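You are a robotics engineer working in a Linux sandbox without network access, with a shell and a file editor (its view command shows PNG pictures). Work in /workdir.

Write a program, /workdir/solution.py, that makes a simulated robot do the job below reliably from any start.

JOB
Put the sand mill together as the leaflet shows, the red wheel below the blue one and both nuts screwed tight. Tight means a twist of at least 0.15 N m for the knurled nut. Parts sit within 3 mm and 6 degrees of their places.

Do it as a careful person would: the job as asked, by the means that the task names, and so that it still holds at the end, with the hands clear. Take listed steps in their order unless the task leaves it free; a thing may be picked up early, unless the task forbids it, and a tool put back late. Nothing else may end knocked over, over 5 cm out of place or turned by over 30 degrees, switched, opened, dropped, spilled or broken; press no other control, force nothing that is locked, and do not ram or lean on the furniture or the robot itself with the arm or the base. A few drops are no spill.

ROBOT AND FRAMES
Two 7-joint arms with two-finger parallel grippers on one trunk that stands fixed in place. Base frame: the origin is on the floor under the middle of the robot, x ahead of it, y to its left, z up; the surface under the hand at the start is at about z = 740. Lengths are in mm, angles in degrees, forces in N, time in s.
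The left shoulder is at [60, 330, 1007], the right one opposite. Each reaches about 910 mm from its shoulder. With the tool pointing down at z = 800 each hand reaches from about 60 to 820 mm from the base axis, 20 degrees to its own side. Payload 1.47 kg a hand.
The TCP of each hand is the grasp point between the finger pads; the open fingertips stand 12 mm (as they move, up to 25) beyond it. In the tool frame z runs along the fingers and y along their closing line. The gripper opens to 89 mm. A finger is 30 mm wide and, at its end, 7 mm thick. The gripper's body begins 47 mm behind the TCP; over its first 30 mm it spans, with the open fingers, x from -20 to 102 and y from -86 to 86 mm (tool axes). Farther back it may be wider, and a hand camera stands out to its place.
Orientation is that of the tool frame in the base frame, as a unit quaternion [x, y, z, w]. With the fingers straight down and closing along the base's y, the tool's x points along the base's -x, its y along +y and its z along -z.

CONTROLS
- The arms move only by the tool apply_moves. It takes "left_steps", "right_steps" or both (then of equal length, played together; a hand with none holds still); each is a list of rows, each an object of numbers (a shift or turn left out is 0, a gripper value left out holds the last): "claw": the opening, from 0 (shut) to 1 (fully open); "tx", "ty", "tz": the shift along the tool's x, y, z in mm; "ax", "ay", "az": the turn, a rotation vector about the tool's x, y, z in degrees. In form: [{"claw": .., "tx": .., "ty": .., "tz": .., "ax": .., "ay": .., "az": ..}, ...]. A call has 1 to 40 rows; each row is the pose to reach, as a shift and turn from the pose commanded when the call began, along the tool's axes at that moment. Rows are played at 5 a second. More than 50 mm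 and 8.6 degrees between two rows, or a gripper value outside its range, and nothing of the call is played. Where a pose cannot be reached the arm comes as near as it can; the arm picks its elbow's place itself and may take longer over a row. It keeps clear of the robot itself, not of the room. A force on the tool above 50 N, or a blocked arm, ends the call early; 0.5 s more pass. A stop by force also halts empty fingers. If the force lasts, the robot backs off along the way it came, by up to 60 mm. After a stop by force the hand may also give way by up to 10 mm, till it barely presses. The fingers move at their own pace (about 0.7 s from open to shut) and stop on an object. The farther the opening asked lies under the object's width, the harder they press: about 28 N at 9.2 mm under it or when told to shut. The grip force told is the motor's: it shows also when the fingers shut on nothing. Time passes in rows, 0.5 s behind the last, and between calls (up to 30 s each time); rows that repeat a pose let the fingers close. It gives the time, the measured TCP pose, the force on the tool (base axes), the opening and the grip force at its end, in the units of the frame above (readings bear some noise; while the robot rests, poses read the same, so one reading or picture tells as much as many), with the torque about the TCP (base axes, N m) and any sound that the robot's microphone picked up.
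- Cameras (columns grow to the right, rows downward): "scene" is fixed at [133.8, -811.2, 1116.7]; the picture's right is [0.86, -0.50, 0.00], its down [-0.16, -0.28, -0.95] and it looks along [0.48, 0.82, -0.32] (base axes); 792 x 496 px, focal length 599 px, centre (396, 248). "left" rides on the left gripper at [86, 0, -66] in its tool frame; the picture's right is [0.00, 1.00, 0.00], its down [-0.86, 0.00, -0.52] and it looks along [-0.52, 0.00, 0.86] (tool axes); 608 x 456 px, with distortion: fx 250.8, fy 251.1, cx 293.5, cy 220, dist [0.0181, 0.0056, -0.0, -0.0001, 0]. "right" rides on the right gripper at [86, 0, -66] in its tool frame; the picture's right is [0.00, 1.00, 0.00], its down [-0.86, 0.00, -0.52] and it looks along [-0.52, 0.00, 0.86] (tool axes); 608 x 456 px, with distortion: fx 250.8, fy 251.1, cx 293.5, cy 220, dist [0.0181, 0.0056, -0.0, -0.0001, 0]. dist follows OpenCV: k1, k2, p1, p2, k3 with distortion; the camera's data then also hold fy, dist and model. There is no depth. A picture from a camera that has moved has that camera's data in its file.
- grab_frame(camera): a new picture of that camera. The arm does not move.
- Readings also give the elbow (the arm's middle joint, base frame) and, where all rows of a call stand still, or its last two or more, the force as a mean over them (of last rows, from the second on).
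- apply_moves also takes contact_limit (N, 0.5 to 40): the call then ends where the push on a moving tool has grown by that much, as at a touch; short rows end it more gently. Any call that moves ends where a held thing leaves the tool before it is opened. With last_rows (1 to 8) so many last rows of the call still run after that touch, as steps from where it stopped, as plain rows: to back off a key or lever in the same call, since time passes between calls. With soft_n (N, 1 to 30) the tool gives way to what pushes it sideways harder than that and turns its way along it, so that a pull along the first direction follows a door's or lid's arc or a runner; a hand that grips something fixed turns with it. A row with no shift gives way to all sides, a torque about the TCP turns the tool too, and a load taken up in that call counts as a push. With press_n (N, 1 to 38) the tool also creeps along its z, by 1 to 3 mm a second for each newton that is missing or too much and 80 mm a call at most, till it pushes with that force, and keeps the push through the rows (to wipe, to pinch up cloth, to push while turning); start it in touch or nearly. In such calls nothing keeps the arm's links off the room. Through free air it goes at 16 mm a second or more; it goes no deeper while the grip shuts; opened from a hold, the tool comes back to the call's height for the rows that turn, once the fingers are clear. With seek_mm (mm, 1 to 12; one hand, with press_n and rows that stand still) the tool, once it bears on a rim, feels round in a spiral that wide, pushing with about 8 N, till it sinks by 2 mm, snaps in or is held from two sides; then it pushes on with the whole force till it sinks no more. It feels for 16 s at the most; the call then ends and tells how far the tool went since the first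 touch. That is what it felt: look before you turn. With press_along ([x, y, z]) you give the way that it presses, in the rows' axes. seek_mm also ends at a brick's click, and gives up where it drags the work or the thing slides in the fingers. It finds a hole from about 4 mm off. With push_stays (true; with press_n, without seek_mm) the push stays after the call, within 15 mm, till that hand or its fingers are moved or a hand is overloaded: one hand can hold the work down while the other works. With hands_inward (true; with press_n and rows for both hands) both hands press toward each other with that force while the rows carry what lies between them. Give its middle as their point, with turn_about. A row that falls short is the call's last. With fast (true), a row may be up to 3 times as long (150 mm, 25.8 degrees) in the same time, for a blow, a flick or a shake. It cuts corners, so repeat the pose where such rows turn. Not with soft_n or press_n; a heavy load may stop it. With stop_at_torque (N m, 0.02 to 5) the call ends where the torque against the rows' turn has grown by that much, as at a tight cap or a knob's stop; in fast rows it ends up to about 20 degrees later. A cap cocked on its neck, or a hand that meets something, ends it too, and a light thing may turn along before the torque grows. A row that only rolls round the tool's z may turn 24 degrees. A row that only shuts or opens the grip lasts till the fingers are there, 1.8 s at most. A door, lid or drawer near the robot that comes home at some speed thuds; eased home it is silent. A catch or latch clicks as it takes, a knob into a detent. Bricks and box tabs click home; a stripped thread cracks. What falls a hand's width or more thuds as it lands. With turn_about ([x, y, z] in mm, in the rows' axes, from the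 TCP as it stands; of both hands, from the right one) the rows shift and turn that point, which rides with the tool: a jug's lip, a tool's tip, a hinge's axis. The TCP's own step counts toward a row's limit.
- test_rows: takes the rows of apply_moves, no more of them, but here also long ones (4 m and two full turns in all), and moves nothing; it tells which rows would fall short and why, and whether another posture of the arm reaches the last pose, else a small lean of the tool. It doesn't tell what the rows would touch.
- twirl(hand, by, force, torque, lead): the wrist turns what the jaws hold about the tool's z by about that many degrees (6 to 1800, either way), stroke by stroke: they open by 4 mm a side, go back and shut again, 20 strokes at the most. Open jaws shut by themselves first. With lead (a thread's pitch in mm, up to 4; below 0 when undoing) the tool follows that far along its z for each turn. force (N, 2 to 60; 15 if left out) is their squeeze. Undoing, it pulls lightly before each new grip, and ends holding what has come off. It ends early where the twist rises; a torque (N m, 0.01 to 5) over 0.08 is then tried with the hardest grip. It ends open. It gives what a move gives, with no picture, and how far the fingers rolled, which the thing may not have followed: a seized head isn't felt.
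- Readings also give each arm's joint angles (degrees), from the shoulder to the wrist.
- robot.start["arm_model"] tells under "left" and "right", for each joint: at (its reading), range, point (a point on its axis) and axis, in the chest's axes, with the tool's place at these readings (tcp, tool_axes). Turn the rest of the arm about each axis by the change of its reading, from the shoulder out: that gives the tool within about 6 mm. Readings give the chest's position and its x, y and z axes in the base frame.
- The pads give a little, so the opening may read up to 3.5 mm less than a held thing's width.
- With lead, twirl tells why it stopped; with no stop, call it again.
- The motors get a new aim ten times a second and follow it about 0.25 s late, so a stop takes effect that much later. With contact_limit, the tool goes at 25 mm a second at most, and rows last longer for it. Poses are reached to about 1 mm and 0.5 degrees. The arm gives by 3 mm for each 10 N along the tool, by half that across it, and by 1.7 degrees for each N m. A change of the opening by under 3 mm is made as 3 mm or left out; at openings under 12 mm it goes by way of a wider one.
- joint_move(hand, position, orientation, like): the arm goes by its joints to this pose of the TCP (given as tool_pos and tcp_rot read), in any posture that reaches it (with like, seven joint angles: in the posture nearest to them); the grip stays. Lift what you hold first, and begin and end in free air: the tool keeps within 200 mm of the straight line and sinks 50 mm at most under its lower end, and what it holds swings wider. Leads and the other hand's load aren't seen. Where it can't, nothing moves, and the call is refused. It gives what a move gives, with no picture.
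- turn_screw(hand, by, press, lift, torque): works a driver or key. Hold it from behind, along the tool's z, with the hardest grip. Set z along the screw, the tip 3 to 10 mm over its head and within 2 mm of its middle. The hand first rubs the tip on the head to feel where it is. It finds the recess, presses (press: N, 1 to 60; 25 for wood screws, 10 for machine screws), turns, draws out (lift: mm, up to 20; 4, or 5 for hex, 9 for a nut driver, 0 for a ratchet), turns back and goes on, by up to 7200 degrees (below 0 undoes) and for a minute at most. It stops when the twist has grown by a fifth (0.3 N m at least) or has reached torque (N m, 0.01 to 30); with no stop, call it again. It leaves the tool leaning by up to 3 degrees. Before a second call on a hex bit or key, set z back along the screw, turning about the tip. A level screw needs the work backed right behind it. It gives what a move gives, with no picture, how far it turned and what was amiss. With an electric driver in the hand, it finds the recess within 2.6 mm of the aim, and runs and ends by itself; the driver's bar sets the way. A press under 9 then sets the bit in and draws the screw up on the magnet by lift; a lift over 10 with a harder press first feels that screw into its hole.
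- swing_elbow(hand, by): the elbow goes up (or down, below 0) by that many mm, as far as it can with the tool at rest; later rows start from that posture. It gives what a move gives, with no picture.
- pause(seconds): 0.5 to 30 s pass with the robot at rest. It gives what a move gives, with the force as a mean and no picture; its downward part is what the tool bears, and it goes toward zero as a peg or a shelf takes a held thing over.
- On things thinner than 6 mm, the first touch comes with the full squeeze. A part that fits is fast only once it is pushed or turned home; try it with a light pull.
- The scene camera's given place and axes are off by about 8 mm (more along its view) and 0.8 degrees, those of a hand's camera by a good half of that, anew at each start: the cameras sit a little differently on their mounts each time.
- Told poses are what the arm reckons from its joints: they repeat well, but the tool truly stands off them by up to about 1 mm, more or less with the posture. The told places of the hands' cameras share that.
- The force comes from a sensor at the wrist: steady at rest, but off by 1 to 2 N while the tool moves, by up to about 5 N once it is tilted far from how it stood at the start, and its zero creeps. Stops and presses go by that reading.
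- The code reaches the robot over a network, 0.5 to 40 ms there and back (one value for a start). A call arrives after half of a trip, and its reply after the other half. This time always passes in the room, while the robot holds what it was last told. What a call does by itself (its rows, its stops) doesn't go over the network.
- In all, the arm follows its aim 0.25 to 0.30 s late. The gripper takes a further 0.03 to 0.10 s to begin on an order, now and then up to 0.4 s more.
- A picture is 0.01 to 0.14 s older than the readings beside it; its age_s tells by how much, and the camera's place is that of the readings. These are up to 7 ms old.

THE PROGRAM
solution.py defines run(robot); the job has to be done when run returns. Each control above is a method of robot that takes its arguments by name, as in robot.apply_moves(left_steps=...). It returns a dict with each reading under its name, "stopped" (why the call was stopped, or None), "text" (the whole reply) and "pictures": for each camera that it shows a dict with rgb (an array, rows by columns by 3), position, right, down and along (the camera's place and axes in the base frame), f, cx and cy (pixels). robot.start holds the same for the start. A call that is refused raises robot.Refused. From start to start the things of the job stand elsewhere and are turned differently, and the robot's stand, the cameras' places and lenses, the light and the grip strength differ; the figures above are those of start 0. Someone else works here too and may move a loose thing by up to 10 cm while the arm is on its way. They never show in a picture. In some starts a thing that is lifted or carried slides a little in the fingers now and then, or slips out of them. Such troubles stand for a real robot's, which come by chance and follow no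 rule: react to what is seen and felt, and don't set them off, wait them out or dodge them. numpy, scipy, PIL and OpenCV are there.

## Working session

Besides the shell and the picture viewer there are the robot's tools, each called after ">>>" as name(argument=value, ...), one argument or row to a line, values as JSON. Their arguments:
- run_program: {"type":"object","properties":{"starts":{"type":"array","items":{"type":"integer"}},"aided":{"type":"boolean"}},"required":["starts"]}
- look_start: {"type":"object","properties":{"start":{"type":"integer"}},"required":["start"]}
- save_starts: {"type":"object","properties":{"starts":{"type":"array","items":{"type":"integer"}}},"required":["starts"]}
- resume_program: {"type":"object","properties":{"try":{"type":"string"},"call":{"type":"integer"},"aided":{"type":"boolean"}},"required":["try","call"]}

Start 0 reads:
time_s: 0.0
left_tool_pos: [436.9, 152.3, 1069.3]
left_tcp_rot: [0.0, 1.0, 0.0, 0.0]
left_ft_force: [0.0, 0.0, 0.0]
left_ft_torque: [0.0, 0.0, 0.0]
left_grip_width: 88.8
left_finger_force: 0.0
left_joint angles: [40.1, -12.5, -13.2, 112.9, -2.9, 79.3, -152.3]
left_elbow: [57.0, 348.0, 1303.9]
right_tool_pos: [562.9, -322.6, 1013.9]
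right_tcp_rot: [0.001, 1.0, 0.0, 0.0]
right_ft_force: [0.0, 0.0, 0.0]
right_ft_torque: [0.0, 0.0, 0.0]
right_grip_width: 88.8
right_finger_force: 0.1
right_joint angles: [108.9, -38.0, -86.6, 101.0, -38.3, 83.4, -151.5]
right_elbow: [167.0, -481.7, 1240.0]
chest position: [-0.1, 0.0, 1007.0]
chest axes: [[1.0, -0.0002, 0.0], [0.0002, 1.0, 0.0], [0.0, 0.0, 1.0]]
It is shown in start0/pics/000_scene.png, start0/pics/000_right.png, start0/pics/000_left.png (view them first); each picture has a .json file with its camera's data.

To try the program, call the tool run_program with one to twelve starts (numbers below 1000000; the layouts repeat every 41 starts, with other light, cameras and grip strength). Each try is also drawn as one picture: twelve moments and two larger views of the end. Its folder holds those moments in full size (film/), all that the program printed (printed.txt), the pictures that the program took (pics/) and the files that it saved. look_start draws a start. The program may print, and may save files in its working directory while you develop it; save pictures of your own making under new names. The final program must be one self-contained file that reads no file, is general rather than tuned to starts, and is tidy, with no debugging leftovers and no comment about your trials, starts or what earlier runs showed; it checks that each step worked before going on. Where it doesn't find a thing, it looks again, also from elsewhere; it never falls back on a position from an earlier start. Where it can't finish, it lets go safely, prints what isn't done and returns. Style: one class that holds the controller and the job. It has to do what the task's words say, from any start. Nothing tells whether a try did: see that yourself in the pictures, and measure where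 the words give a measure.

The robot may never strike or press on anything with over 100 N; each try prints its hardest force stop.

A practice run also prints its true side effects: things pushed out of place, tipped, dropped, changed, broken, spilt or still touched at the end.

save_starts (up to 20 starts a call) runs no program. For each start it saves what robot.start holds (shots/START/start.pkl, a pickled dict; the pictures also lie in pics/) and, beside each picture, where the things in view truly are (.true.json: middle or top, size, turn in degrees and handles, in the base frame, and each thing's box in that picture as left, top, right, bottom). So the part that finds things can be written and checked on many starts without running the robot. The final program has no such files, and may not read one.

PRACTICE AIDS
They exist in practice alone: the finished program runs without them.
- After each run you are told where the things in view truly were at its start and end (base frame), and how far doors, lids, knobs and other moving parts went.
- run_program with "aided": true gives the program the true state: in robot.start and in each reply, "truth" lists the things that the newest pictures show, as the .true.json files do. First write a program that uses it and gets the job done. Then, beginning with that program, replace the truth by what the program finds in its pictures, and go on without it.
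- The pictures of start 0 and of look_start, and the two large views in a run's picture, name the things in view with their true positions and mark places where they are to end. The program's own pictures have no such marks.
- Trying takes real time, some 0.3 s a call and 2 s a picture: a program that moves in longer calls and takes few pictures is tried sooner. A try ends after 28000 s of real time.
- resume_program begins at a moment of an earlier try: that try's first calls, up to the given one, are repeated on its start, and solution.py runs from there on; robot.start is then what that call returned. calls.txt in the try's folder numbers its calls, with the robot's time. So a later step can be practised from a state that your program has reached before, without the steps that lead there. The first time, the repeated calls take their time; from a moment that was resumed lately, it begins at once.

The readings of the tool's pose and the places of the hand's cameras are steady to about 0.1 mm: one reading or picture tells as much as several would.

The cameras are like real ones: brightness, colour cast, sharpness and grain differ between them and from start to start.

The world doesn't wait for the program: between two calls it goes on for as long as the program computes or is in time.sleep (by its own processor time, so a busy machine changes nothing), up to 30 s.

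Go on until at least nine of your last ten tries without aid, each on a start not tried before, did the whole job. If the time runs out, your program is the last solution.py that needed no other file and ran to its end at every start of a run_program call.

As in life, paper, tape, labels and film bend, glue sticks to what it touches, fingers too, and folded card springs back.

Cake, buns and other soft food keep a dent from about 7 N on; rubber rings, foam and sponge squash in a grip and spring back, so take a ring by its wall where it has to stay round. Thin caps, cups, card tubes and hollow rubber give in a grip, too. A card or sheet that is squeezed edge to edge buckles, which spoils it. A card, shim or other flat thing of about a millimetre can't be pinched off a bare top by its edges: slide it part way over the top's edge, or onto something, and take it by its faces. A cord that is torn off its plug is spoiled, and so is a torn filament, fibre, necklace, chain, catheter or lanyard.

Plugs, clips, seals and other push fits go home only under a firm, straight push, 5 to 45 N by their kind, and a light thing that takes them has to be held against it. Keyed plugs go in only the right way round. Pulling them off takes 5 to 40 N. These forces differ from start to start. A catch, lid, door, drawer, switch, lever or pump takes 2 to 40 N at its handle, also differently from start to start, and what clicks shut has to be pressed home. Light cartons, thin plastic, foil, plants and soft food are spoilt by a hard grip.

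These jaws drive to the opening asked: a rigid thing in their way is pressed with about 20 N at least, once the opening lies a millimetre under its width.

```bash
cd /workdir; ls -laR . | head -50; for f in start0/pics/*.json; do echo $f; cat $f; echo; done; nproc; free -g; python3 -V
```

```text
.:
total 16
drwxr-xr-x  4 agent agent 4096 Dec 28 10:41 .
drwxr-xr-x 22 root  root  4096 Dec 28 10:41 ..
drwxr-xr-x  2 agent agent 4096 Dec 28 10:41 pics
drwxr-xr-x  3 agent agent 4096 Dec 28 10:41 start0

./pics:
total 8
drwxr-xr-x 2 agent agent 4096 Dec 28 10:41 .
drwxr-xr-x 4 agent agent 4096 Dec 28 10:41 ..

./start0:
total 12
drwxr-xr-x 3 agent agent 4096 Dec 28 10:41 .
drwxr-xr-x 4 agent agent 4096 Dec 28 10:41 ..
drwxr-xr-x 2 agent agent 4096 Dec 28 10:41 pics

./start0/pics:
total 1308
drwxr-xr-x 2 agent agent   4096 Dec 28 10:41 .
drwxr-xr-x 3 agent agent   4096 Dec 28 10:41 ..
-rw-r--r-- 1 agent agent    266 Jan  1  1970 000_left.json
-rw-r--r-- 1 agent agent 359613 Jan  1  1970 000_left.png
-rw-r--r-- 1 agent agent    271 Jan  1  1970 000_right.json
-rw-r--r-- 1 agent agent 350508 Jan  1  1970 000_right.png
-rw-r--r-- 1 agent agent    195 Jan  1  1970 000_scene.json
-rw-r--r-- 1 agent agent 606176 Jan  1  1970 000_scene.png
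start0/pics/000_left.json
{"position": [350.9, 152.9, 1136.4], "right": [0.001, 1.0, 0.0008], "down": [0.856, -0.0013, 0.5169], "along": [0.5169, 0.0002, -0.856], "f": 250.8, "cx": 293.5, "cy": 220.0, "fy": 251.1, "dist": [0.0181, 0.0056, -0.0, -0.0001, 0], "model": "radial", "age_s": 0.052}
start0/pics/000_right.json
{"position": [475.9, -322.2, 1080.2], "right": [0.0018, 1.0, 0.0002], "down": [0.8554, -0.0017, 0.5179], "along": [0.5179, -0.0008, -0.8554], "f": 250.8, "cx": 293.5, "cy": 220.0, "fy": 251.1, "dist": [0.0181, 0.0056, -0.0, -0.0001, 0], "model": "radial", "age_s": 0.045}
start0/pics/000_scene.json
{"position": [133.8, -811.2, 1116.7], "right": [0.864, -0.5035, 0.0], "down": [-0.163, -0.2797, -0.9462], "along": [0.4764, 0.8175, -0.3237], "f": 598.6, "cx": 396.0, "cy": 248.0, "age_s": 0.028}
2
               total        used        free      shared  buff/cache   available
Mem:               3           0           3           0           0           3
Swap:              0           0           0
Python 3.13.15
```

View /workdir/start0/pics/000_scene.png

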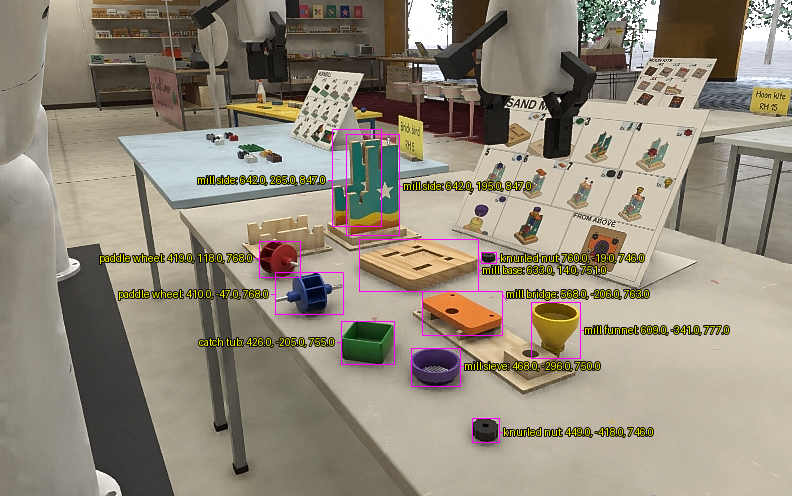

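View /workdir/start0/pics/000_right.png

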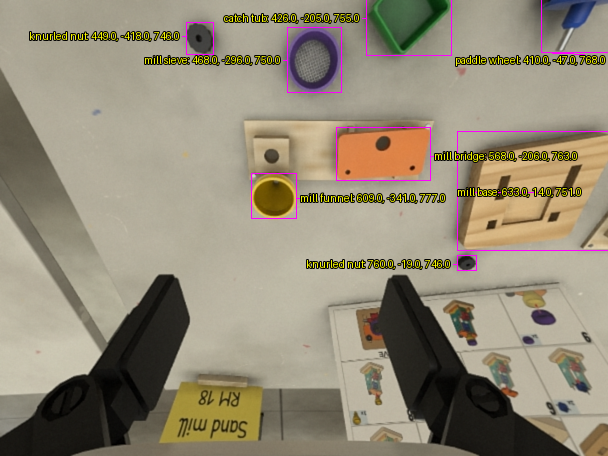

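View /workdir/start0/pics/000_left.png

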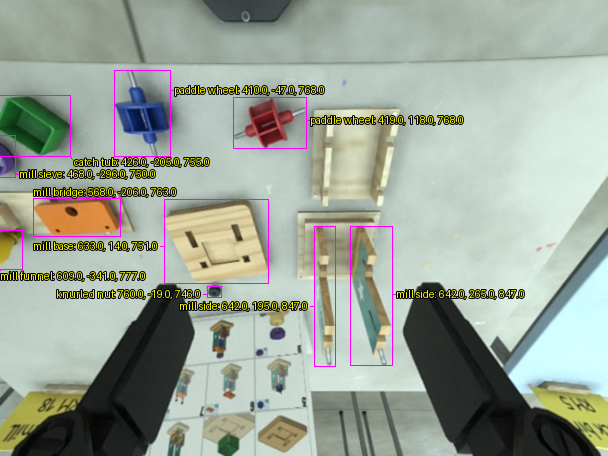

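>>> save_starts(
  starts=[0,1,2,3,4,5,6,7,8,9,10,11,12,13,14,15,16,17,18,19],
)

```text
shots/0: start.pkl, pics/000_scene.true.json, pics/000_right.true.json, pics/000_left.true.json
shots/1: start.pkl, pics/000_scene.true.json, pics/000_right.true.json, pics/000_left.true.json
shots/2: start.pkl, pics/000_scene.true.json, pics/000_right.true.json, pics/000_left.true.json
shots/3: start.pkl, pics/000_scene.true.json, pics/000_right.true.json, pics/000_left.true.json
shots/4: start.pkl, pics/000_scene.true.json, pics/000_right.true.json, pics/000_left.true.json
shots/5: start.pkl, pics/000_scene.true.json, pics/000_right.true.json, pics/000_left.true.json
shots/6: start.pkl, pics/000_scene.true.json, pics/000_right.true.json, pics/000_left.true.json
shots/7: start.pkl, pics/000_scene.true.json, pics/000_right.true.json, pics/000_left.true.json
shots/8: start.pkl, pics/000_scene.true.json, pics/000_right.true.json, pics/000_left.true.json
shots/9: start.pkl, pics/000_scene.true.json, pics/000_right.true.json, pics/000_left.true.json
shots/10: start.pkl, pics/000_scene.true.json, pics/000_right.true.json, pics/000_left.true.json
shots/11: start.pkl, pics/000_scene.true.json, pics/000_right.true.json, pics/000_left.true.json
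shots/12: start.pkl, pics/000_scene.true.json, pics/000_right.true.json, pics/000_left.true.json
shots/13: start.pkl, pics/000_scene.true.json, pics/000_right.true.json, pics/000_left.true.json
shots/14: start.pkl, pics/000_scene.true.json, pics/000_right.true.json, pics/000_left.true.json
shots/15: start.pkl, pics/000_scene.true.json, pics/000_right.true.json, pics/000_left.true.json
shots/16: start.pkl, pics/000_scene.true.json, pics/000_right.true.json, pics/000_left.true.json
shots/17: start.pkl, pics/000_scene.true.json, pics/000_right.true.json, pics/000_left.true.json
shots/18: start.pkl, pics/000_scene.true.json, pics/000_right.true.json, pics/000_left.true.json
shots/19: start.pkl, pics/000_scene.true.json, pics/000_right.true.json, pics/000_left.true.json
```

```bash
cd /workdir; ls shots/0 shots/0/pics; cat shots/0/pics/000_scene.true.json; echo; python3 -c "
import pickle
d=pickle.load(open('shots/0/start.pkl','rb'))
for k,v in d.items():
    if k=='pictures':
        for c,p in v.items(): print(c,{a:(b if a!='rgb' else b.shape) for a,b in p.items()})
    else: print(k,repr(v))
"; pip list 2>/dev/null
```

```text
shots/0:
pics
start.pkl

shots/0/pics:
000_left.json
000_left.png
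000_left.true.json
000_right.json
000_right.png
000_right.true.json
000_scene.json
000_scene.png
000_scene.true.json
{"time_s": 0.0, "things": [{"name": "mill base", "centre": [633.0, 14.0, 751.0], "size": [150.0, 155.0, 22.0], "yaw": 100.0, "tilt": 0, "foot_top_z": [740.0, 762.0], "box": [359, 239, 478, 291]}, {"name": "catch tub", "centre": [426.0, -205.0, 755.0], "size": [54.0, 54.0, 30.0], "yaw": 44.0, "tilt": 0, "foot_top_z": [740.0, 770.0], "box": [341, 321, 394, 364]}, {"name": "mill side", "centre": [642.0, 265.0, 847.0], "size": [12.0, 107.0, 201.0], "yaw": -90.0, "tilt": 0, "foot_top_z": [747.0, 948.0], "box": [332, 129, 381, 226]}, {"name": "mill side", "centre": [642.0, 195.0, 847.0], "size": [12.0, 107.0, 201.0], "yaw": -90.0, "tilt": 0, "foot_top_z": [747.0, 948.0], "box": [346, 134, 399, 235]}, {"name": "paddle wheel", "centre": [419.0, 118.0, 768.0], "size": [104.0, 56.0, 56.0], "yaw": 110.0, "tilt": 6, "foot_top_z": [737.0, 798.0], "box": [259, 241, 300, 277]}, {"name": "paddle wheel", "centre": [410.0, -47.0, 768.0], "size": [104.0, 56.0, 56.0], "yaw": -1.0, "tilt": 6, "foot_top_z": [737.0, 798.0], "box": [275, 272, 343, 314]}, {"name": "mill bridge", "centre": [568.0, -206.0, 763.0], "size": [110.0, 58.0, 10.0], "yaw": -86.0, "tilt": 0, "foot_top_z": [758.0, 768.0], "box": [422, 291, 502, 335]}, {"name": "mill funnel", "centre": [609.0, -341.0, 777.0], "size": [55.0, 55.0, 62.0], "yaw": -64.0, "tilt": 0, "foot_top_z": [746.0, 808.0], "box": [531, 302, 580, 358]}, {"name": "mill sieve", "centre": [468.0, -296.0, 750.0], "size": [58.0, 58.0, 21.0], "yaw": -69.0, "tilt": 0, "foot_top_z": [740.0, 761.0], "box": [411, 348, 460, 386]}, {"name": "knurled nut", "centre": [760.0, -19.0, 746.0], "size": [26.0, 26.0, 13.0], "yaw": 10.0, "tilt": 0, "foot_top_z": [740.0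, 753.0], "box": [481, 252, 496, 263]}, {"name": "knurled nut", "centre": [449.0, -418.0, 746.0], "size": [26.0, 26.0, 13.0], "yaw": 125.0, "tilt": 0, "foot_top_z": [740.0, 753.0], "box": [472, 418, 499, 442]}]}
stopped None
text 'time_s: 0.0\nleft_tool_pos: [436.9, 152.3, 1069.3]\nleft_tcp_rot: [0.0, 1.0, 0.0, 0.0]\nleft_ft_force: [0.0, 0.0, 0.0]\nleft_ft_torque: [0.0, 0.0, 0.0]\nleft_grip_width: 88.8\nleft_finger_force: 0.0\nleft_joint angles: [40.1, -12.5, -13.2, 112.9, -2.9, 79.3, -152.3]\nleft_elbow: [57.0, 348.0, 1303.9]\nright_tool_pos: [562.9, -322.6, 1013.9]\nright_tcp_rot: [0.001, 1.0, 0.0, 0.0]\nright_ft_force: [0.0, 0.0, 0.0]\nright_ft_torque: [0.0, 0.0, 0.0]\nright_grip_width: 88.8\nright_finger_force: 0.1\nright_joint angles: [108.9, -38.0, -86.6, 101.0, -38.3, 83.4, -151.5]\nright_elbow: [167.0, -481.7, 1240.0]\nchest position: [-0.1, 0.0, 1007.0]\nchest axes: [[1.0, -0.0002, 0.0], [0.0002, 1.0, 0.0], [0.0, 0.0, 1.0]]'
time_s 0.0
left_tool_pos [436.9, 152.3, 1069.3]
left_tcp_rot [0.0, 1.0, 0.0, 0.0]
left_ft_force [0.0, 0.0, 0.0]
left_ft_torque [0.0, 0.0, 0.0]
left_grip_width 88.8
left_finger_force 0.0
left_joint angles [40.1, -12.5, -13.2, 112.9, -2.9, 79.3, -152.3]
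left_elbow [57.0, 348.0, 1303.9]
right_tool_pos [562.9, -322.6, 1013.9]
right_tcp_rot [0.001, 1.0, 0.0, 0.0]
right_ft_force [0.0, 0.0, 0.0]
right_ft_torque [0.0, 0.0, 0.0]
right_grip_width 88.8
right_finger_force 0.1
right_joint angles [108.9, -38.0, -86.6, 101.0, -38.3, 83.4, -151.5]
right_elbow [167.0, -481.7, 1240.0]
chest position [-0.1, 0.0, 1007.0]
chest axes [[1.0, -0.0002, 0.0], [0.0002, 1.0, 0.0], [0.0, 0.0, 1.0]]
scene {'position': array([ 133.8, -811.2, 1116.7]), 'right': array([ 0.864 , -0.5035,  0.    ]), 'down': array([-0.163 , -0.2797, -0.9462]), 'along': array([ 0.4764,  0.8175, -0.3237]), 'f': 598.6, 'cx': 396.0, 'cy': 248.0, 'age_s': 0.028, 'rgb': (496, 792, 3)}
right {'position': array([ 475.9, -322.2, 1080.2]), 'right': array([1.8e-03, 1.0e+00, 2.0e-04]), 'down': array([ 0.8554, -0.0017,  0.5179]), 'along': array([ 5.179e-01, -8.000e-04, -8.554e-01]), 'f': 250.8, 'cx': 293.5, 'cy': 220.0, 'fy': 251.1, 'dist': array([ 0.0181,  0.0056, -0.    , -0.0001,  0.    ]), 'model': 'radial', 'age_s': 0.045, 'rgb': (456, 608, 3)}
left {'position': array([ 350.9,  152.9, 1136.4]), 'right': array([1.e-03, 1.e+00, 8.e-04]), 'down': array([ 0.856 , -0.0013,  0.5169]), 'along': array([ 5.169e-01,  2.000e-04, -8.560e-01]), 'f': 250.8, 'cx': 293.5, 'cy': 220.0, 'fy': 251.1, 'dist': array([ 0.0181,  0.0056, -0.    , -0.0001,  0.    ]), 'model': 'radial', 'age_s': 0.052, 'rgb': (456, 608, 3)}
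arm_model {'left': {'at': [40.08, -12.5, -13.15, 112.94, -2.88, 79.27, -152.26], 'range': [[-175.0, 175.0], [-116.0, 118.0], [-175.0, 175.0], [-3.0, 181.0], [-175.0, 175.0], [-95.0, 178.0], [-175.0, 175.0]], 'point': [[60.0, 330.0, 0.0], [60.0, 330.0, 0.0], [11.5, 370.8, 286.1], [57.4, 347.8, 297.1], [369.7, 187.8, 309.3], [369.7, 187.8, 309.3], [436.9, 152.4, 212.3]], 'axis': [[0.0, 0.0, -1.0], [0.6439, 0.7651, 0.0], [0.1656, -0.1393, -0.9763], [0.4571, 0.8881, -0.0492], [-0.8693, 0.4577, 0.1864], [0.4659, 0.8848, 0.0002], [0.0002, -0.0003, 1.0]], 'slides': [False, False, False, False, False, False, False], 'tcp': [436.9, 152.4, 62.5], 'tool_axes': [[-1.0, 0.0005, 0.0002], [0.0005, 1.0, 0.0003], [-0.0002, 0.0003, -1.0]]}, 'right': {'at': [108.95, -38.05, -86.63, 101.0, -38.3, 83.38, -151.54], 'range': [[-175.0, 175.0], [-116.0, 118.0], [-175.0, 175.0], [-3.0, 181.0], [-175.0, 175.0], [-95.0, 178.0], [-175.0, 175.0]], 'point': [[60.0, -330.0, 0.0], [60.0, -330.0, 0.0], [118.6, -500.8, 230.7], [167.4, -481.5, 232.6], [495.7, -358.6, 253.8], [495.7, -358.6, 253.8], [562.6, -322.5, 156.8]], 'axis': [[0.0, 0.0, 1.0], [-0.9458, -0.3247, 0.0], [0.2001, -0.5829, 0.7875], [-0.3108, 0.7245, 0.6152], [0.8739, 0.4723, -0.1147], [-0.4755, 0.8797, -0.0006], [0.0007, -0.0003, -1.0]], 'slides': [False, False, False, False, False, False, False], 'tcp': [562.7, -322.5, 7.0], 'tool_axes': [[-1.0, 0.0011, -0.0007], [0.0011, 1.0, -0.0003], [0.0007, -0.0003, -1.0]]}}
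```

>>> save_starts(
  starts=[20,21,22,23,24,25,26,27,28,29,30,31,32,33,34,35,36,37,38,39],
)

```text
shots/20: start.pkl, pics/000_scene.true.json, pics/000_right.true.json, pics/000_left.true.json
shots/21: start.pkl, pics/000_scene.true.json, pics/000_right.true.json, pics/000_left.true.json
shots/22: start.pkl, pics/000_scene.true.json, pics/000_right.true.json, pics/000_left.true.json
shots/23: start.pkl, pics/000_scene.true.json, pics/000_right.true.json, pics/000_left.true.json
shots/24: start.pkl, pics/000_scene.true.json, pics/000_right.true.json, pics/000_left.true.json
shots/25: start.pkl, pics/000_scene.true.json, pics/000_right.true.json, pics/000_left.true.json
shots/26: start.pkl, pics/000_scene.true.json, pics/000_right.true.json, pics/000_left.true.json
shots/27: start.pkl, pics/000_scene.true.json, pics/000_right.true.json, pics/000_left.true.json
shots/28: start.pkl, pics/000_scene.true.json, pics/000_right.true.json, pics/000_left.true.json
shots/29: start.pkl, pics/000_scene.true.json, pics/000_right.true.json, pics/000_left.true.json
shots/30: start.pkl, pics/000_scene.true.json, pics/000_right.true.json, pics/000_left.true.json
shots/31: start.pkl, pics/000_scene.true.json, pics/000_right.true.json, pics/000_left.true.json
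shots/32: start.pkl, pics/000_scene.true.json, pics/000_right.true.json, pics/000_left.true.json
shots/33: start.pkl, pics/000_scene.true.json, pics/000_right.true.json, pics/000_left.true.json
shots/34: start.pkl, pics/000_scene.true.json, pics/000_right.true.json, pics/000_left.true.json
shots/35: start.pkl, pics/000_scene.true.json, pics/000_right.true.json, pics/000_left.true.json
shots/36: start.pkl, pics/000_scene.true.json, pics/000_right.true.json, pics/000_left.true.json
shots/37: start.pkl, pics/000_scene.true.json, pics/000_right.true.json, pics/000_left.true.json
shots/38: start.pkl, pics/000_scene.true.json, pics/000_right.true.json, pics/000_left.true.json
shots/39: start.pkl, pics/000_scene.true.json, pics/000_right.true.json, pics/000_left.true.json
```

>>> save_starts(
  starts=[40,41,42,82],
)

```text
shots/40: start.pkl, pics/000_scene.true.json, pics/000_right.true.json, pics/000_left.true.json
shots/41: start.pkl, pics/000_scene.true.json, pics/000_right.true.json, pics/000_left.true.json
shots/42: start.pkl, pics/000_scene.true.json, pics/000_right.true.json, pics/000_left.true.json
shots/82: start.pkl, pics/000_scene.true.json, pics/000_right.true.json, pics/000_left.true.json
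```

```bash
cd /workdir; cat > tools_truth.py <<'E'
import json,glob,pickle
def truth(s):
    out=[]
    for c in ('scene','left','right'):
        for t in json.load(open(f'/workdir/shots/{s}/pics/000_{c}.true.json'))['things']:
            if not any(o['name']==t['name'] and o['centre']==t['centre'] for o in out): out.append(t)
    return out
if __name__=='__main__':
  for s in range(0,43):
    T=truth(s)
    d=pickle.load(open(f'shots/{s}/start.pkl','rb'))
    print(s,' '.join(f"{t['name'].split()[-1]}({t['centre'][0]:.0f},{t['centre'][1]:.0f},{t['foot_top_z'][0]:.0f},{t['yaw']:.0f})" for t in sorted(T,key=lambda t:t['name'])))
E
python3 tools_truth.py; python3 -c "
import cv2,scipy,numpy,PIL; print(cv2.__version__,scipy.__version__,numpy.__version__,PIL.__version__)"; python3 -c "import matplotlib"; python3 -c "import mujoco"; python3 -c "import torch"; python3 -c "import numba"; which gcc g++
```

```text
0 tub(426,-205,740,44) nut(760,-19,740,10) nut(449,-418,740,125) base(633,14,740,100) bridge(568,-206,758,-86) funnel(609,-341,746,-64) side(642,265,747,-90) side(642,195,747,-90) sieve(468,-296,740,-69) wheel(419,118,737,110) wheel(410,-47,737,-1)
1 tub(567,-400,740,-67) nut(692,122,740,-178) nut(757,8,740,97) base(583,4,740,-178) bridge(613,-150,758,-89) funnel(671,-326,715,-10) side(692,315,747,-90) side(692,245,747,-90) sieve(481,-191,740,38) wheel(430,313,737,94) wheel(594,393,737,75)
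2 tub(507,-330,740,2) nut(548,-30,740,-152) nut(469,-75,740,152) base(719,15,740,-85) bridge(622,-247,758,-86) funnel(759,-222,740,83) side(692,265,747,-90) side(692,195,747,-90) sieve(751,-375,740,143) wheel(499,327,737,-38) wheel(561,100,737,-99)
3 tub(497,-95,740,-52) nut(577,-6,740,-153) nut(792,27,740,-151) base(631,122,740,3) bridge(626,-139,746,-84) funnel(746,-94,740,-43) side(692,365,747,-90) side(692,295,747,-90) sieve(691,-259,740,57) wheel(463,107,737,-176) wheel(690,452,737,-95)
4 tub(366,-78,740,63) nut(641,71,740,-24) nut(540,-297,740,157) leaflet(783,24,740,-89) base(496,91,740,-59) bridge(470,-110,758,-87) funnel(595,-91,740,80) side(542,365,747,-90) side(542,295,747,-90) sieve(314,95,740,24) wheel(311,225,737,-140) wheel(412,448,737,-142)
5 tub(392,-154,740,7) nut(323,-238,740,-44) nut(395,-21,740,153) base(464,119,740,-91) bridge(470,-160,758,-87) funnel(592,-35,740,26) side(542,315,747,-90) side(542,245,747,-90) sieve(378,-371,740,126) wheel(305,369,737,-87) wheel(411,290,751,-90)
6 tub(534,-219,740,127) nut(788,84,740,97) nut(768,-2,740,-1) base(527,35,740,73) bridge(625,-151,758,-87) funnel(682,-18,740,-101) side(692,315,747,-90) side(692,245,747,-90) sieve(484,-357,740,-162) wheel(557,395,737,-178) wheel(489,193,737,-17)
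7 tub(807,-339,740,-29) nut(535,-126,740,-44) nut(692,-123,740,59) base(680,50,740,46) bridge(620,-210,758,-87) funnel(457,-159,740,-73) side(692,265,747,-90) side(692,195,747,-90) sieve(523,-43,740,-2) wheel(438,185,737,-67) wheel(475,322,737,-115)
8 tub(445,-178,740,110) nut(416,-372,740,-109) nut(659,-401,740,160) base(572,65,740,-169) bridge(564,-245,758,-90) funnel(789,-294,740,-89) side(642,265,747,-90) side(642,195,747,-90) sieve(557,-101,740,-22) wheel(401,8,737,48) wheel(406,330,717,70)
9 tub(665,117,740,-158) nut(694,-75,740,86) nut(476,-29,740,-31) base(520,140,740,96) bridge(575,-137,746,-83) funnel(496,-338,740,-3) side(642,365,747,-90) side(642,295,747,-90) sieve(487,-253,740,-64) wheel(439,340,751,-90) wheel(511,340,751,-90)
10 tub(738,-159,740,-100) nut(622,-318,740,134) nut(426,-206,740,-89) base(596,147,740,103) bridge(625,-101,758,-85) funnel(461,-29,740,140) side(692,365,747,-90) side(692,295,747,-90) sieve(528,-225,740,135) wheel(752,145,737,-100) wheel(441,458,734,20)
11 tub(645,-87,740,-27) nut(375,-121,740,87) nut(563,-57,740,8) base(555,79,740,-90) bridge(520,-160,758,-87) funnel(385,-236,740,-45) side(592,315,747,-90) side(592,245,747,-90) sieve(399,-395,740,-166) wheel(421,395,737,-179) wheel(344,-22,737,-49)
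12 tub(712,-254,740,94) nut(689,-105,740,-6) nut(645,-365,740,-14) base(521,60,740,-160) bridge(622,-167,758,-85) funnel(451,-344,740,14) side(692,315,747,-90) side(692,245,747,-90) sieve(520,-121,740,56) wheel(689,127,737,0) wheel(625,404,737,77)
13 tub(471,-121,740,-51) nut(697,-57,740,11) nut(491,-264,740,-49) base(696,112,740,-95) bridge(620,-160,758,-87) funnel(530,-20,740,-12) side(692,315,747,-90) side(692,245,747,-90) sieve(779,-173,740,-63) wheel(440,175,737,-60) wheel(631,383,737,-17)
14 tub(450,-80,740,-67) nut(682,-119,740,-117) nut(748,77,740,78) base(617,0,740,-172) bridge(565,-200,758,-90) funnel(487,-377,716,-81) side(642,265,747,-90) side(642,195,747,-90) sieve(486,-244,740,96) wheel(634,111,731,12) wheel(414,132,737,-26)
15 tub(512,-493,740,-15) nut(379,-198,740,-54) nut(654,-338,740,-67) base(585,-45,740,77) bridge(520,-260,758,-87) funnel(404,-281,740,125) side(592,215,747,-90) side(592,145,747,-90) sieve(387,-395,740,40) wheel(362,30,737,37) wheel(555,298,737,-121)
16 tub(517,-473,740,12) nut(741,54,740,-110) nut(725,-10,740,4) base(585,-37,740,-141) bridge(573,-270,758,-87) funnel(742,-373,740,91) side(642,215,747,-90) side(642,145,747,-90) sieve(441,-363,740,54) wheel(410,-57,737,-62) wheel(617,300,737,-133)
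17 tub(415,-290,740,-12) nut(675,-324,740,80) nut(462,-522,740,98) base(477,-106,740,4) bridge(511,-299,758,-87) funnel(322,-460,740,2) side(592,165,747,-90) side(592,95,747,-90) sieve(454,-409,740,-96) wheel(623,248,737,-38) wheel(506,253,737,-72)
18 tub(749,12,740,-92) nut(505,-166,740,-64) nut(557,-204,740,143) base(545,-4,740,59) bridge(620,-210,758,-87) funnel(730,-147,740,11) side(692,265,747,-90) side(692,195,747,-90) sieve(563,-402,740,-59) wheel(726,138,737,7) wheel(514,343,737,154)
19 tub(649,-183,740,149) nut(353,-211,740,-111) nut(481,-127,740,-109) base(566,60,740,111) bridge(517,-217,758,-92) funnel(376,-125,740,13) side(592,265,747,-90) side(592,195,747,-90) sieve(624,-280,740,118) wheel(570,364,737,-56) wheel(358,73,737,-15)
20 tub(698,-243,740,23) nut(563,211,740,81) nut(732,-24,740,-89) base(583,82,740,77) bridge(569,-100,758,-92) funnel(421,71,740,151) side(642,365,747,-90) side(642,295,747,-90) sieve(654,-114,740,-88) wheel(387,427,737,61) wheel(569,459,737,99)
21 tub(381,-159,740,11) nut(634,-74,740,75) nut(608,-146,740,49) base(555,74,740,-60) bridge(520,-160,758,-87) funnel(650,-256,740,9) side(592,315,747,-90) side(592,245,747,-90) sieve(373,-18,740,49) wheel(540,406,737,111) wheel(403,136,737,-83)
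22 tub(755,-256,740,-136) nut(684,-270,740,-35) nut(738,-167,740,-110) base(679,-29,740,-25) bridge(620,-260,758,-87) funnel(626,-443,740,-103) side(692,215,747,-90) side(692,145,747,-90) sieve(515,-202,740,-61) wheel(452,2,737,-34) wheel(497,194,743,171)
23 tub(685,-247,740,153) nut(479,-175,740,-22) nut(679,-168,740,135) base(644,-40,740,-94) bridge(570,-310,758,-87) funnel(589,-200,740,127) side(642,165,747,-90) side(642,95,747,-90) sieve(443,-510,740,-73) wheel(461,-27,737,25) wheel(394,213,734,-131)
24 tub(590,-352,740,-177) nut(422,-8,740,-128) nut(342,-465,740,-3) base(576,-13,740,-5) bridge(473,-258,758,-91) funnel(575,-259,740,-161) side(542,215,747,-90) side(542,145,747,-90) sieve(332,-351,740,23) wheel(389,-105,737,-82) wheel(345,91,737,-156)
25 tub(686,-361,740,90) nut(613,-340,740,-105) nut(702,-44,740,-179) base(569,-58,740,180) bridge(526,-303,758,-91) funnel(612,-489,740,-95) side(592,165,747,-90) side(592,95,747,-90) sieve(422,-378,740,11) wheel(341,26,737,91) wheel(642,248,737,71)
26 tub(316,-498,740,45) nut(392,-290,740,35) nut(635,-384,740,151) leaflet(803,-67,740,-87) base(434,-9,740,-92) bridge(470,-260,758,-87) funnel(558,-445,740,-7) side(542,215,747,-90) side(542,145,747,-90) sieve(386,-204,740,-94) wheel(294,259,734,-135) wheel(623,-11,737,122)
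27 tub(637,-44,740,-93) nut(501,-192,740,3) nut(665,131,740,101) base(480,-14,740,85) bridge(570,-210,758,-87) funnel(813,-249,740,9) side(642,265,747,-90) side(642,195,747,-90) sieve(488,-325,740,-87) wheel(399,141,737,119) wheel(639,352,737,-90)
28 tub(621,-236,740,-42) nut(446,-374,740,-67) nut(323,-112,740,106) leaflet(759,155,740,-95) base(487,92,740,21) bridge(470,-160,758,-87) funnel(521,-382,740,-14) side(542,315,747,-90) side(542,245,747,-90) sieve(343,-183,740,118) wheel(287,15,737,102) wheel(316,140,737,4)
29 tub(428,103,740,-79) nut(687,-112,740,-12) nut(665,-172,740,-79) base(620,138,740,-141) bridge(570,-110,758,-87) funnel(724,-30,740,-144) side(642,365,747,-90) side(642,295,747,-90) sieve(783,-299,740,119) wheel(439,340,751,-90) wheel(511,340,751,-90)
30 tub(368,-147,740,36) nut(568,-368,740,87) nut(631,-254,740,-151) base(528,54,740,35) bridge(471,-202,758,-91) funnel(602,-173,740,173) side(542,265,747,-90) side(542,195,747,-90) sieve(380,-250,740,-22) wheel(338,82,737,-41) wheel(554,327,737,-178)
31 tub(719,-29,740,49) nut(641,-89,740,-98) nut(744,-129,740,8) base(555,120,740,-15) bridge(570,-161,758,-86) funnel(726,-292,740,6) side(642,315,747,-90) side(642,245,747,-90) sieve(487,-186,740,7) wheel(382,174,737,70) wheel(398,-37,737,-77)
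32 tub(681,-89,740,-155) nut(713,5,740,-51) nut(603,-360,740,43) base(521,60,740,92) bridge(568,-146,758,-83) funnel(746,-235,740,123) side(642,365,747,-90) side(642,295,747,-90) sieve(451,-268,740,66) wheel(411,216,737,78) wheel(585,466,737,17)
33 tub(396,-189,740,-163) nut(626,-100,740,59) nut(630,-36,740,-172) base(475,-22,740,140) bridge(522,-215,758,-91) funnel(675,-230,740,63) side(592,265,747,-90) side(592,195,747,-90) sieve(607,-414,740,9) wheel(551,136,737,-176) wheel(354,159,737,-24)
34 tub(742,-50,740,118) nut(733,-204,740,-112) nut(451,-143,740,27) base(563,32,740,100) bridge(623,-218,758,-85) funnel(654,-401,715,79) side(692,265,747,-90) side(692,195,747,-90) sieve(485,-401,740,-106) wheel(695,353,737,-43) wheel(802,282,737,-85)
35 tub(368,-35,740,-74) nut(554,-128,740,-70) nut(438,-212,740,81) base(571,-1,740,79) bridge(514,-251,758,-90) funnel(659,-229,740,-85) side(592,215,747,-90) side(592,145,747,-90) sieve(630,-420,740,-102) wheel(370,110,723,-117) wheel(537,293,737,-169)
36 tub(783,-402,740,41) nut(853,-250,740,68) nut(629,-480,740,85) base(637,-63,740,-4) bridge(570,-298,758,-81) funnel(679,-240,740,12) side(642,215,747,-90) side(642,145,747,-90) sieve(403,-250,740,104) wheel(515,110,737,-8) wheel(420,-14,737,-46)
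37 tub(775,-309,740,56) nut(451,-212,740,155) nut(642,-165,740,-121) base(604,20,740,155) bridge(570,-210,758,-87) funnel(716,-197,740,150) side(642,265,747,-90) side(642,195,747,-90) sieve(442,-117,740,-27) wheel(540,357,737,28) wheel(511,240,751,-90)
38 tub(512,-440,740,21) nut(564,9,740,-18) nut(291,-273,740,-125) base(345,94,740,-102) bridge(461,-205,758,-88) funnel(543,-75,740,38) side(542,265,747,-90) side(542,195,747,-90) sieve(356,-244,740,179) wheel(537,102,737,30) wheel(331,-89,737,-134)
39 tub(471,-153,740,-92) nut(522,-440,740,76) nut(685,-352,740,-172) leaflet(908,-146,740,-91) base(701,13,740,1) bridge(623,-308,746,-86) funnel(513,-341,740,112) side(692,215,747,-90) side(692,145,747,-90) sieve(574,-145,740,41) wheel(454,-19,737,-121) wheel(620,292,737,-108)
40 tub(498,-168,740,3) nut(496,-48,740,-125) nut(791,8,740,28) base(648,22,740,-41) bridge(613,-159,758,-89) funnel(769,-328,740,9) side(692,315,747,-90) side(692,245,747,-90) sieve(480,43,740,-65) wheel(461,182,737,-32) wheel(561,290,751,-90)
41 tub(426,-205,740,44) nut(760,-19,740,10) nut(449,-418,740,125) base(633,14,740,100) bridge(568,-206,758,-86) funnel(609,-341,746,-64) side(642,265,747,-90) side(642,195,747,-90) sieve(468,-296,740,-69) wheel(419,118,737,110) wheel(410,-47,737,-1)
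42 tub(567,-401,740,-67) nut(692,122,740,-178) nut(757,8,740,97) base(583,3,740,-178) bridge(613,-150,758,-89) funnel(671,-326,715,-10) side(692,315,747,-90) side(692,245,747,-90) sieve(481,-191,740,38) wheel(430,313,737,94) wheel(594,393,737,75)
4.12.0 1.16.1 2.3.5 12.3.0Traceback (most recent call last):
  File "<string>", line 1, in <module>
    import matplotlib
ModuleNotFoundError: No module named 'matplotlib'
Traceback (most recent call last):
  File "<string>", line 1, in <module>
    import torch
ModuleNotFoundError: No module named 'torch'
Traceback (most recent call last):
  File "<string>", line 1, in <module>
    import numba
ModuleNotFoundError: No module named 'numba'
which: no gcc in (/usr/local/sbin:/usr/local/bin:/usr/sbin:/usr/bin:/sbin:/bin)
which: no g++ in (/usr/local/sbin:/usr/local/bin:/usr/sbin:/usr/bin:/sbin:/bin)
```

```bash
cd /workdir; mkdir -p v; python3 -c "
from PIL import Image
im=Image.open('shots/0/pics/000_scene.png'); print(im.size)
im.crop((230,90,720,450)).resize((1470,1080),Image.LANCZOS).save('v/a.png')
ims=[Image.open(f'shots/{s}/pics/000_scene.png') for s in (1,3,9,5)]
o=Image.new('RGB',(792*2,496*2))
for i,m in enumerate(ims): o.paste(m,((i%2)*792,(i//2)*496))
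o.save('v/b.png')
"; cat shots/4/pics/*.true.json | grep -o '{"name": "leaflet[^}]*}'
```

```text
(792, 496)
{"name": "leaflet", "centre": [783.0, 24.0, 873.0], "size": [420.0, 193.0, 265.0], "yaw": -89.0, "tilt": 0, "foot_top_z": [740.0, 1005.0], "box": [51, 267, 303, 443]}
{"name": "leaflet", "centre": [783.0, 24.0, 873.0], "size": [420.0, 193.0, 265.0], "yaw": -89.0, "tilt": 0, "foot_top_z": [740.0, 1005.0], "box": [247, 268, 556, 464]}
{"name": "leaflet", "centre": [783.0, 24.0, 873.0], "size": [420.0, 193.0, 265.0], "yaw": -89.0, "tilt": 0, "foot_top_z": [740.0, 1005.0], "box": [79, 39, 322, 287]}
```

View /workdir/v/a.png

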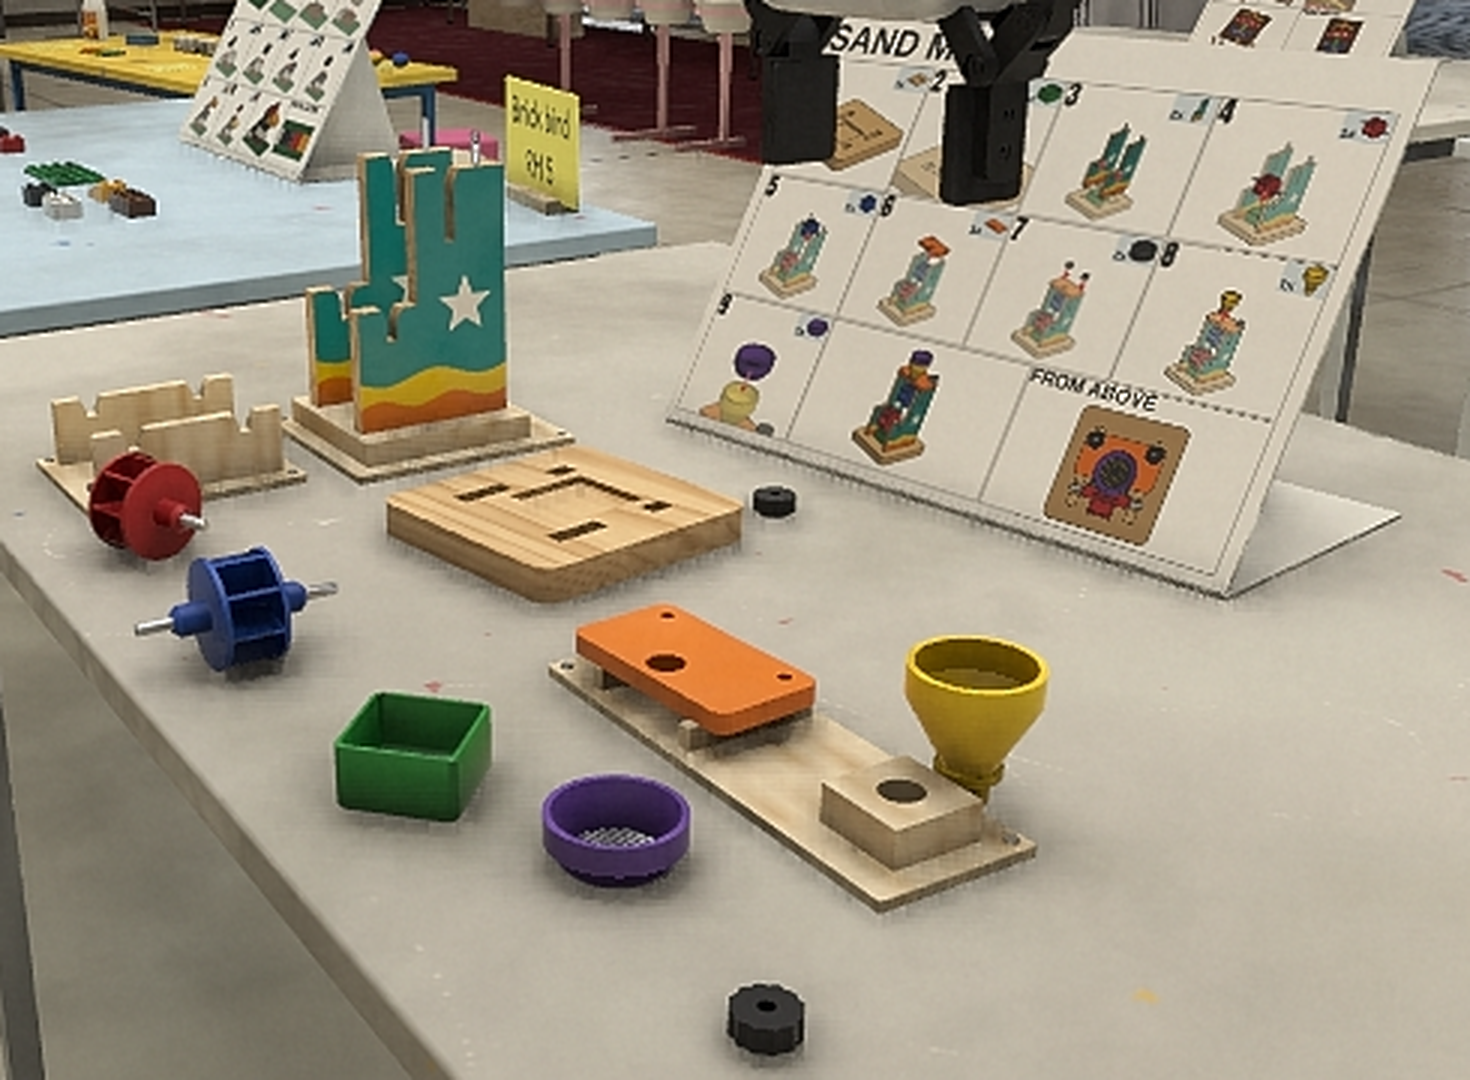

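View /workdir/v/b.png

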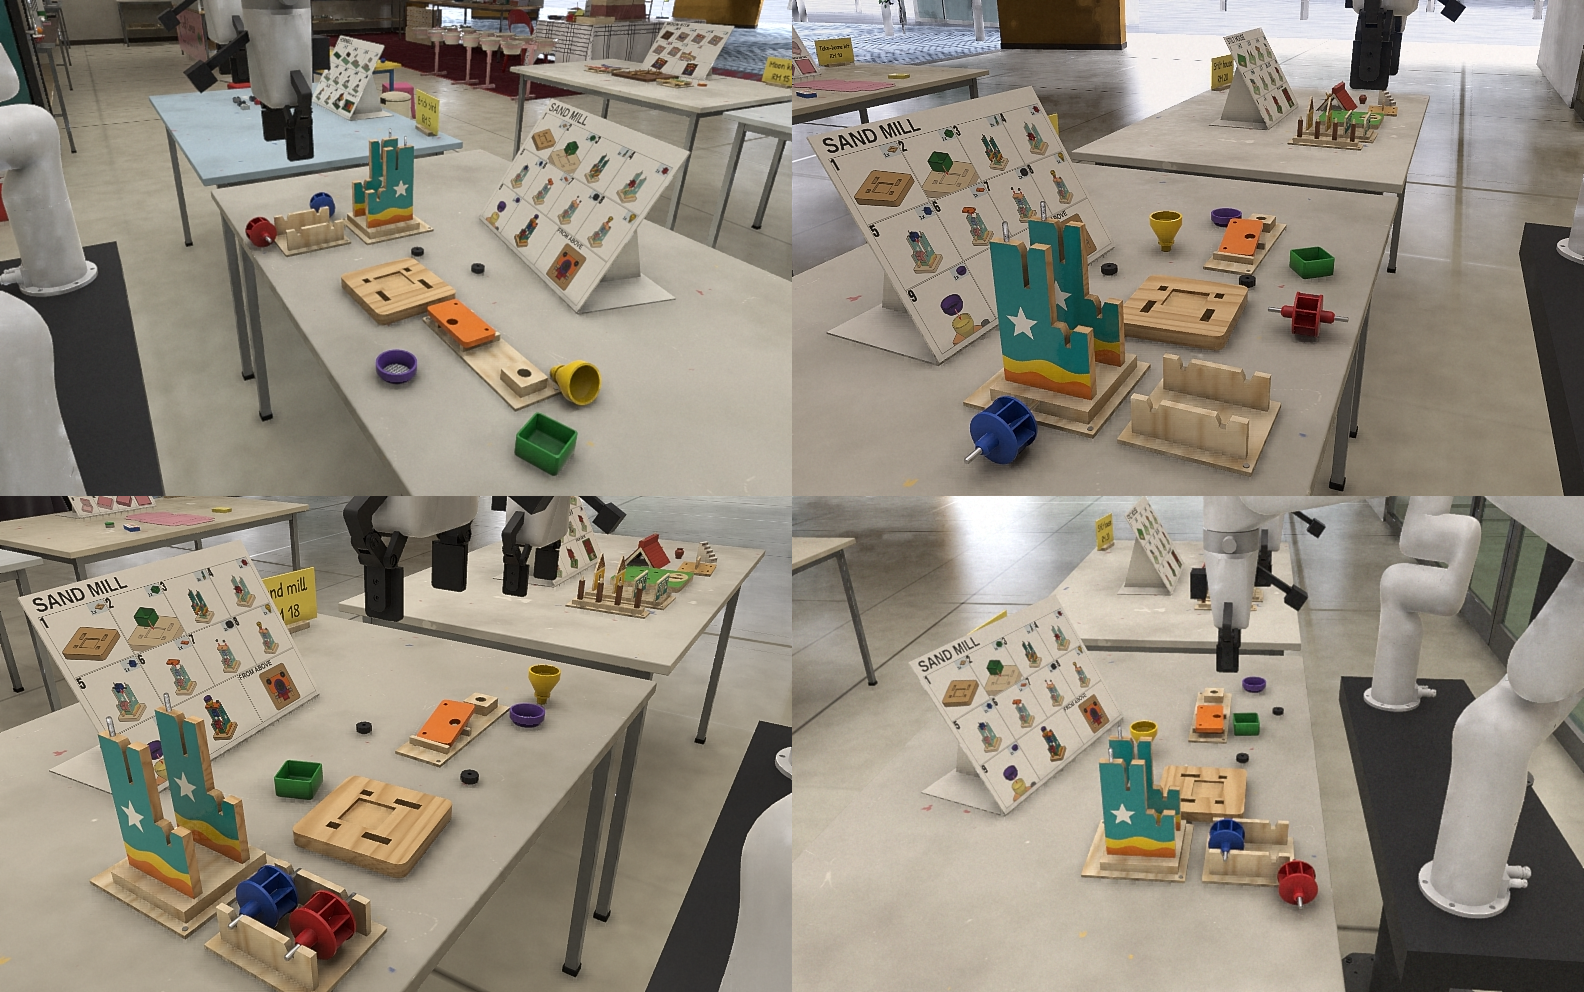

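```bash
cd /workdir; python3 -c "
from tools_truth import truth
import collections
for n in ['mill bridge','mill funnel','paddle wheel','catch tub','mill sieve','knurled nut','mill base','mill side']:
    c=collections.defaultdict(list)
    for s in range(41):
        for t in truth(s):
            if t['name']==n: c[(t['centre'][2],t['tilt'],tuple(t['size']))].append(s)
    print(n)
    for k,v in sorted(c.items()): print('   ',k,v if len(v)<12 else len(v))
print(set(k for s in range(41) for t in truth(s) for k in t))
import pickle,numpy as np
for s in range(0,41,1):
    d=pickle.load(open(f'shots/{s}/start.pkl','rb'))
    print(s,d['left_tool_pos'],d['right_tool_pos'],d['left_tcp_rot'],d['right_tcp_rot'],d['scene']['position'],d['scene']['f'],d['left']['f'],d['right']['f'],d['left']['rgb'].shape, d['chest position'])
" | cut -c1-220
```

```text
mill bridge
    (761.0, 11, (110.0, 58.0, 10.0)) [39]
    (762.0, 11, (110.0, 58.0, 10.0)) [9]
    (763.0, 0, (110.0, 58.0, 10.0)) 38
    (763.0, 12, (110.0, 58.0, 10.0)) [3]
mill funnel
    (759.0, 68, (55.0, 55.0, 62.0)) [34]
    (759.0, 69, (55.0, 55.0, 62.0)) [1, 14]
    (771.0, 0, (55.0, 55.0, 62.0)) 37
    (777.0, 0, (55.0, 55.0, 62.0)) [0]
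paddle wheel
    (768.0, 6, (104.0, 56.0, 56.0)) 68
    (768.0, 12, (104.0, 56.0, 56.0)) [23, 26]
    (768.0, 66, (104.0, 56.0, 56.0)) [14]
    (768.0, 78, (104.0, 56.0, 56.0)) [10]
    (771.0, 74, (104.0, 56.0, 56.0)) [35]
    (772.0, 35, (104.0, 56.0, 56.0)) [8]
    (774.0, 6, (104.0, 56.0, 56.0)) [22]
    (779.0, 0, (104.0, 56.0, 56.0)) [5, 9, 9, 29, 29, 37, 40]
catch tub
    (755.0, 0, (54.0, 54.0, 30.0)) 41
mill sieve
    (750.0, 0, (58.0, 58.0, 21.0)) 41
knurled nut
    (746.0, 0, (26.0, 26.0, 13.0)) 82
mill base
    (751.0, 0, (150.0, 155.0, 22.0)) 41
mill side
    (847.0, 0, (12.0, 107.0, 201.0)) 82
{'tilt', 'size', 'centre', 'box', 'foot_top_z', 'name', 'yaw'}Traceback (most recent call last):
  File "<string>", line 15, in <module>
    print(s,d['left_tool_pos'],d['right_tool_pos'],d['left_tcp_rot'],d['right_tcp_rot'],d['scene']['position'],d['scene']['f'],d['left']['f'],d['right']['f'],d['left']['rgb'].shape, d['chest position'])
                                                                                        ~^^^^^^^^^
KeyError: 'scene'
```

>>> look_start(
  start=3,
)

```text
time_s: 0.0
left_tool_pos: [394.7, 240.4, 1099.1]
left_tcp_rot: [0.002, 1.0, 0.002, 0.0]
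left_ft_force: [0.0, 0.0, 0.0]
left_ft_torque: [0.0, 0.0, 0.0]
left_grip_width: 88.8
left_finger_force: 0.0
left_joint angles: [86.3, -44.5, -45.5, 117.3, -30.3, 96.4, -133.4]
left_elbow: [86.0, 511.0, 1242.0]
right_tool_pos: [432.0, -166.6, 1050.7]
right_tcp_rot: [0.001, 1.0, 0.0, 0.001]
right_ft_force: [0.0, 0.0, 0.0]
right_ft_torque: [0.0, 0.0, 0.0]
right_grip_width: 88.8
right_finger_force: 0.1
right_joint angles: [84.9, -24.7, -50.5, 117.3, -19.2, 79.5, -139.2]
right_elbow: [92.1, -425.0, 1287.0]
chest position: [-0.1, -0.0, 1007.0]
chest axes: [[1.0, -0.0002, 0.0], [0.0002, 1.0, 0.0], [0.0, 0.0, 1.0]]
pictures: runs/004_start3/pics/000_scene.png, runs/004_start3/pics/000_right.png, runs/004_start3/pics/000_left.png
```

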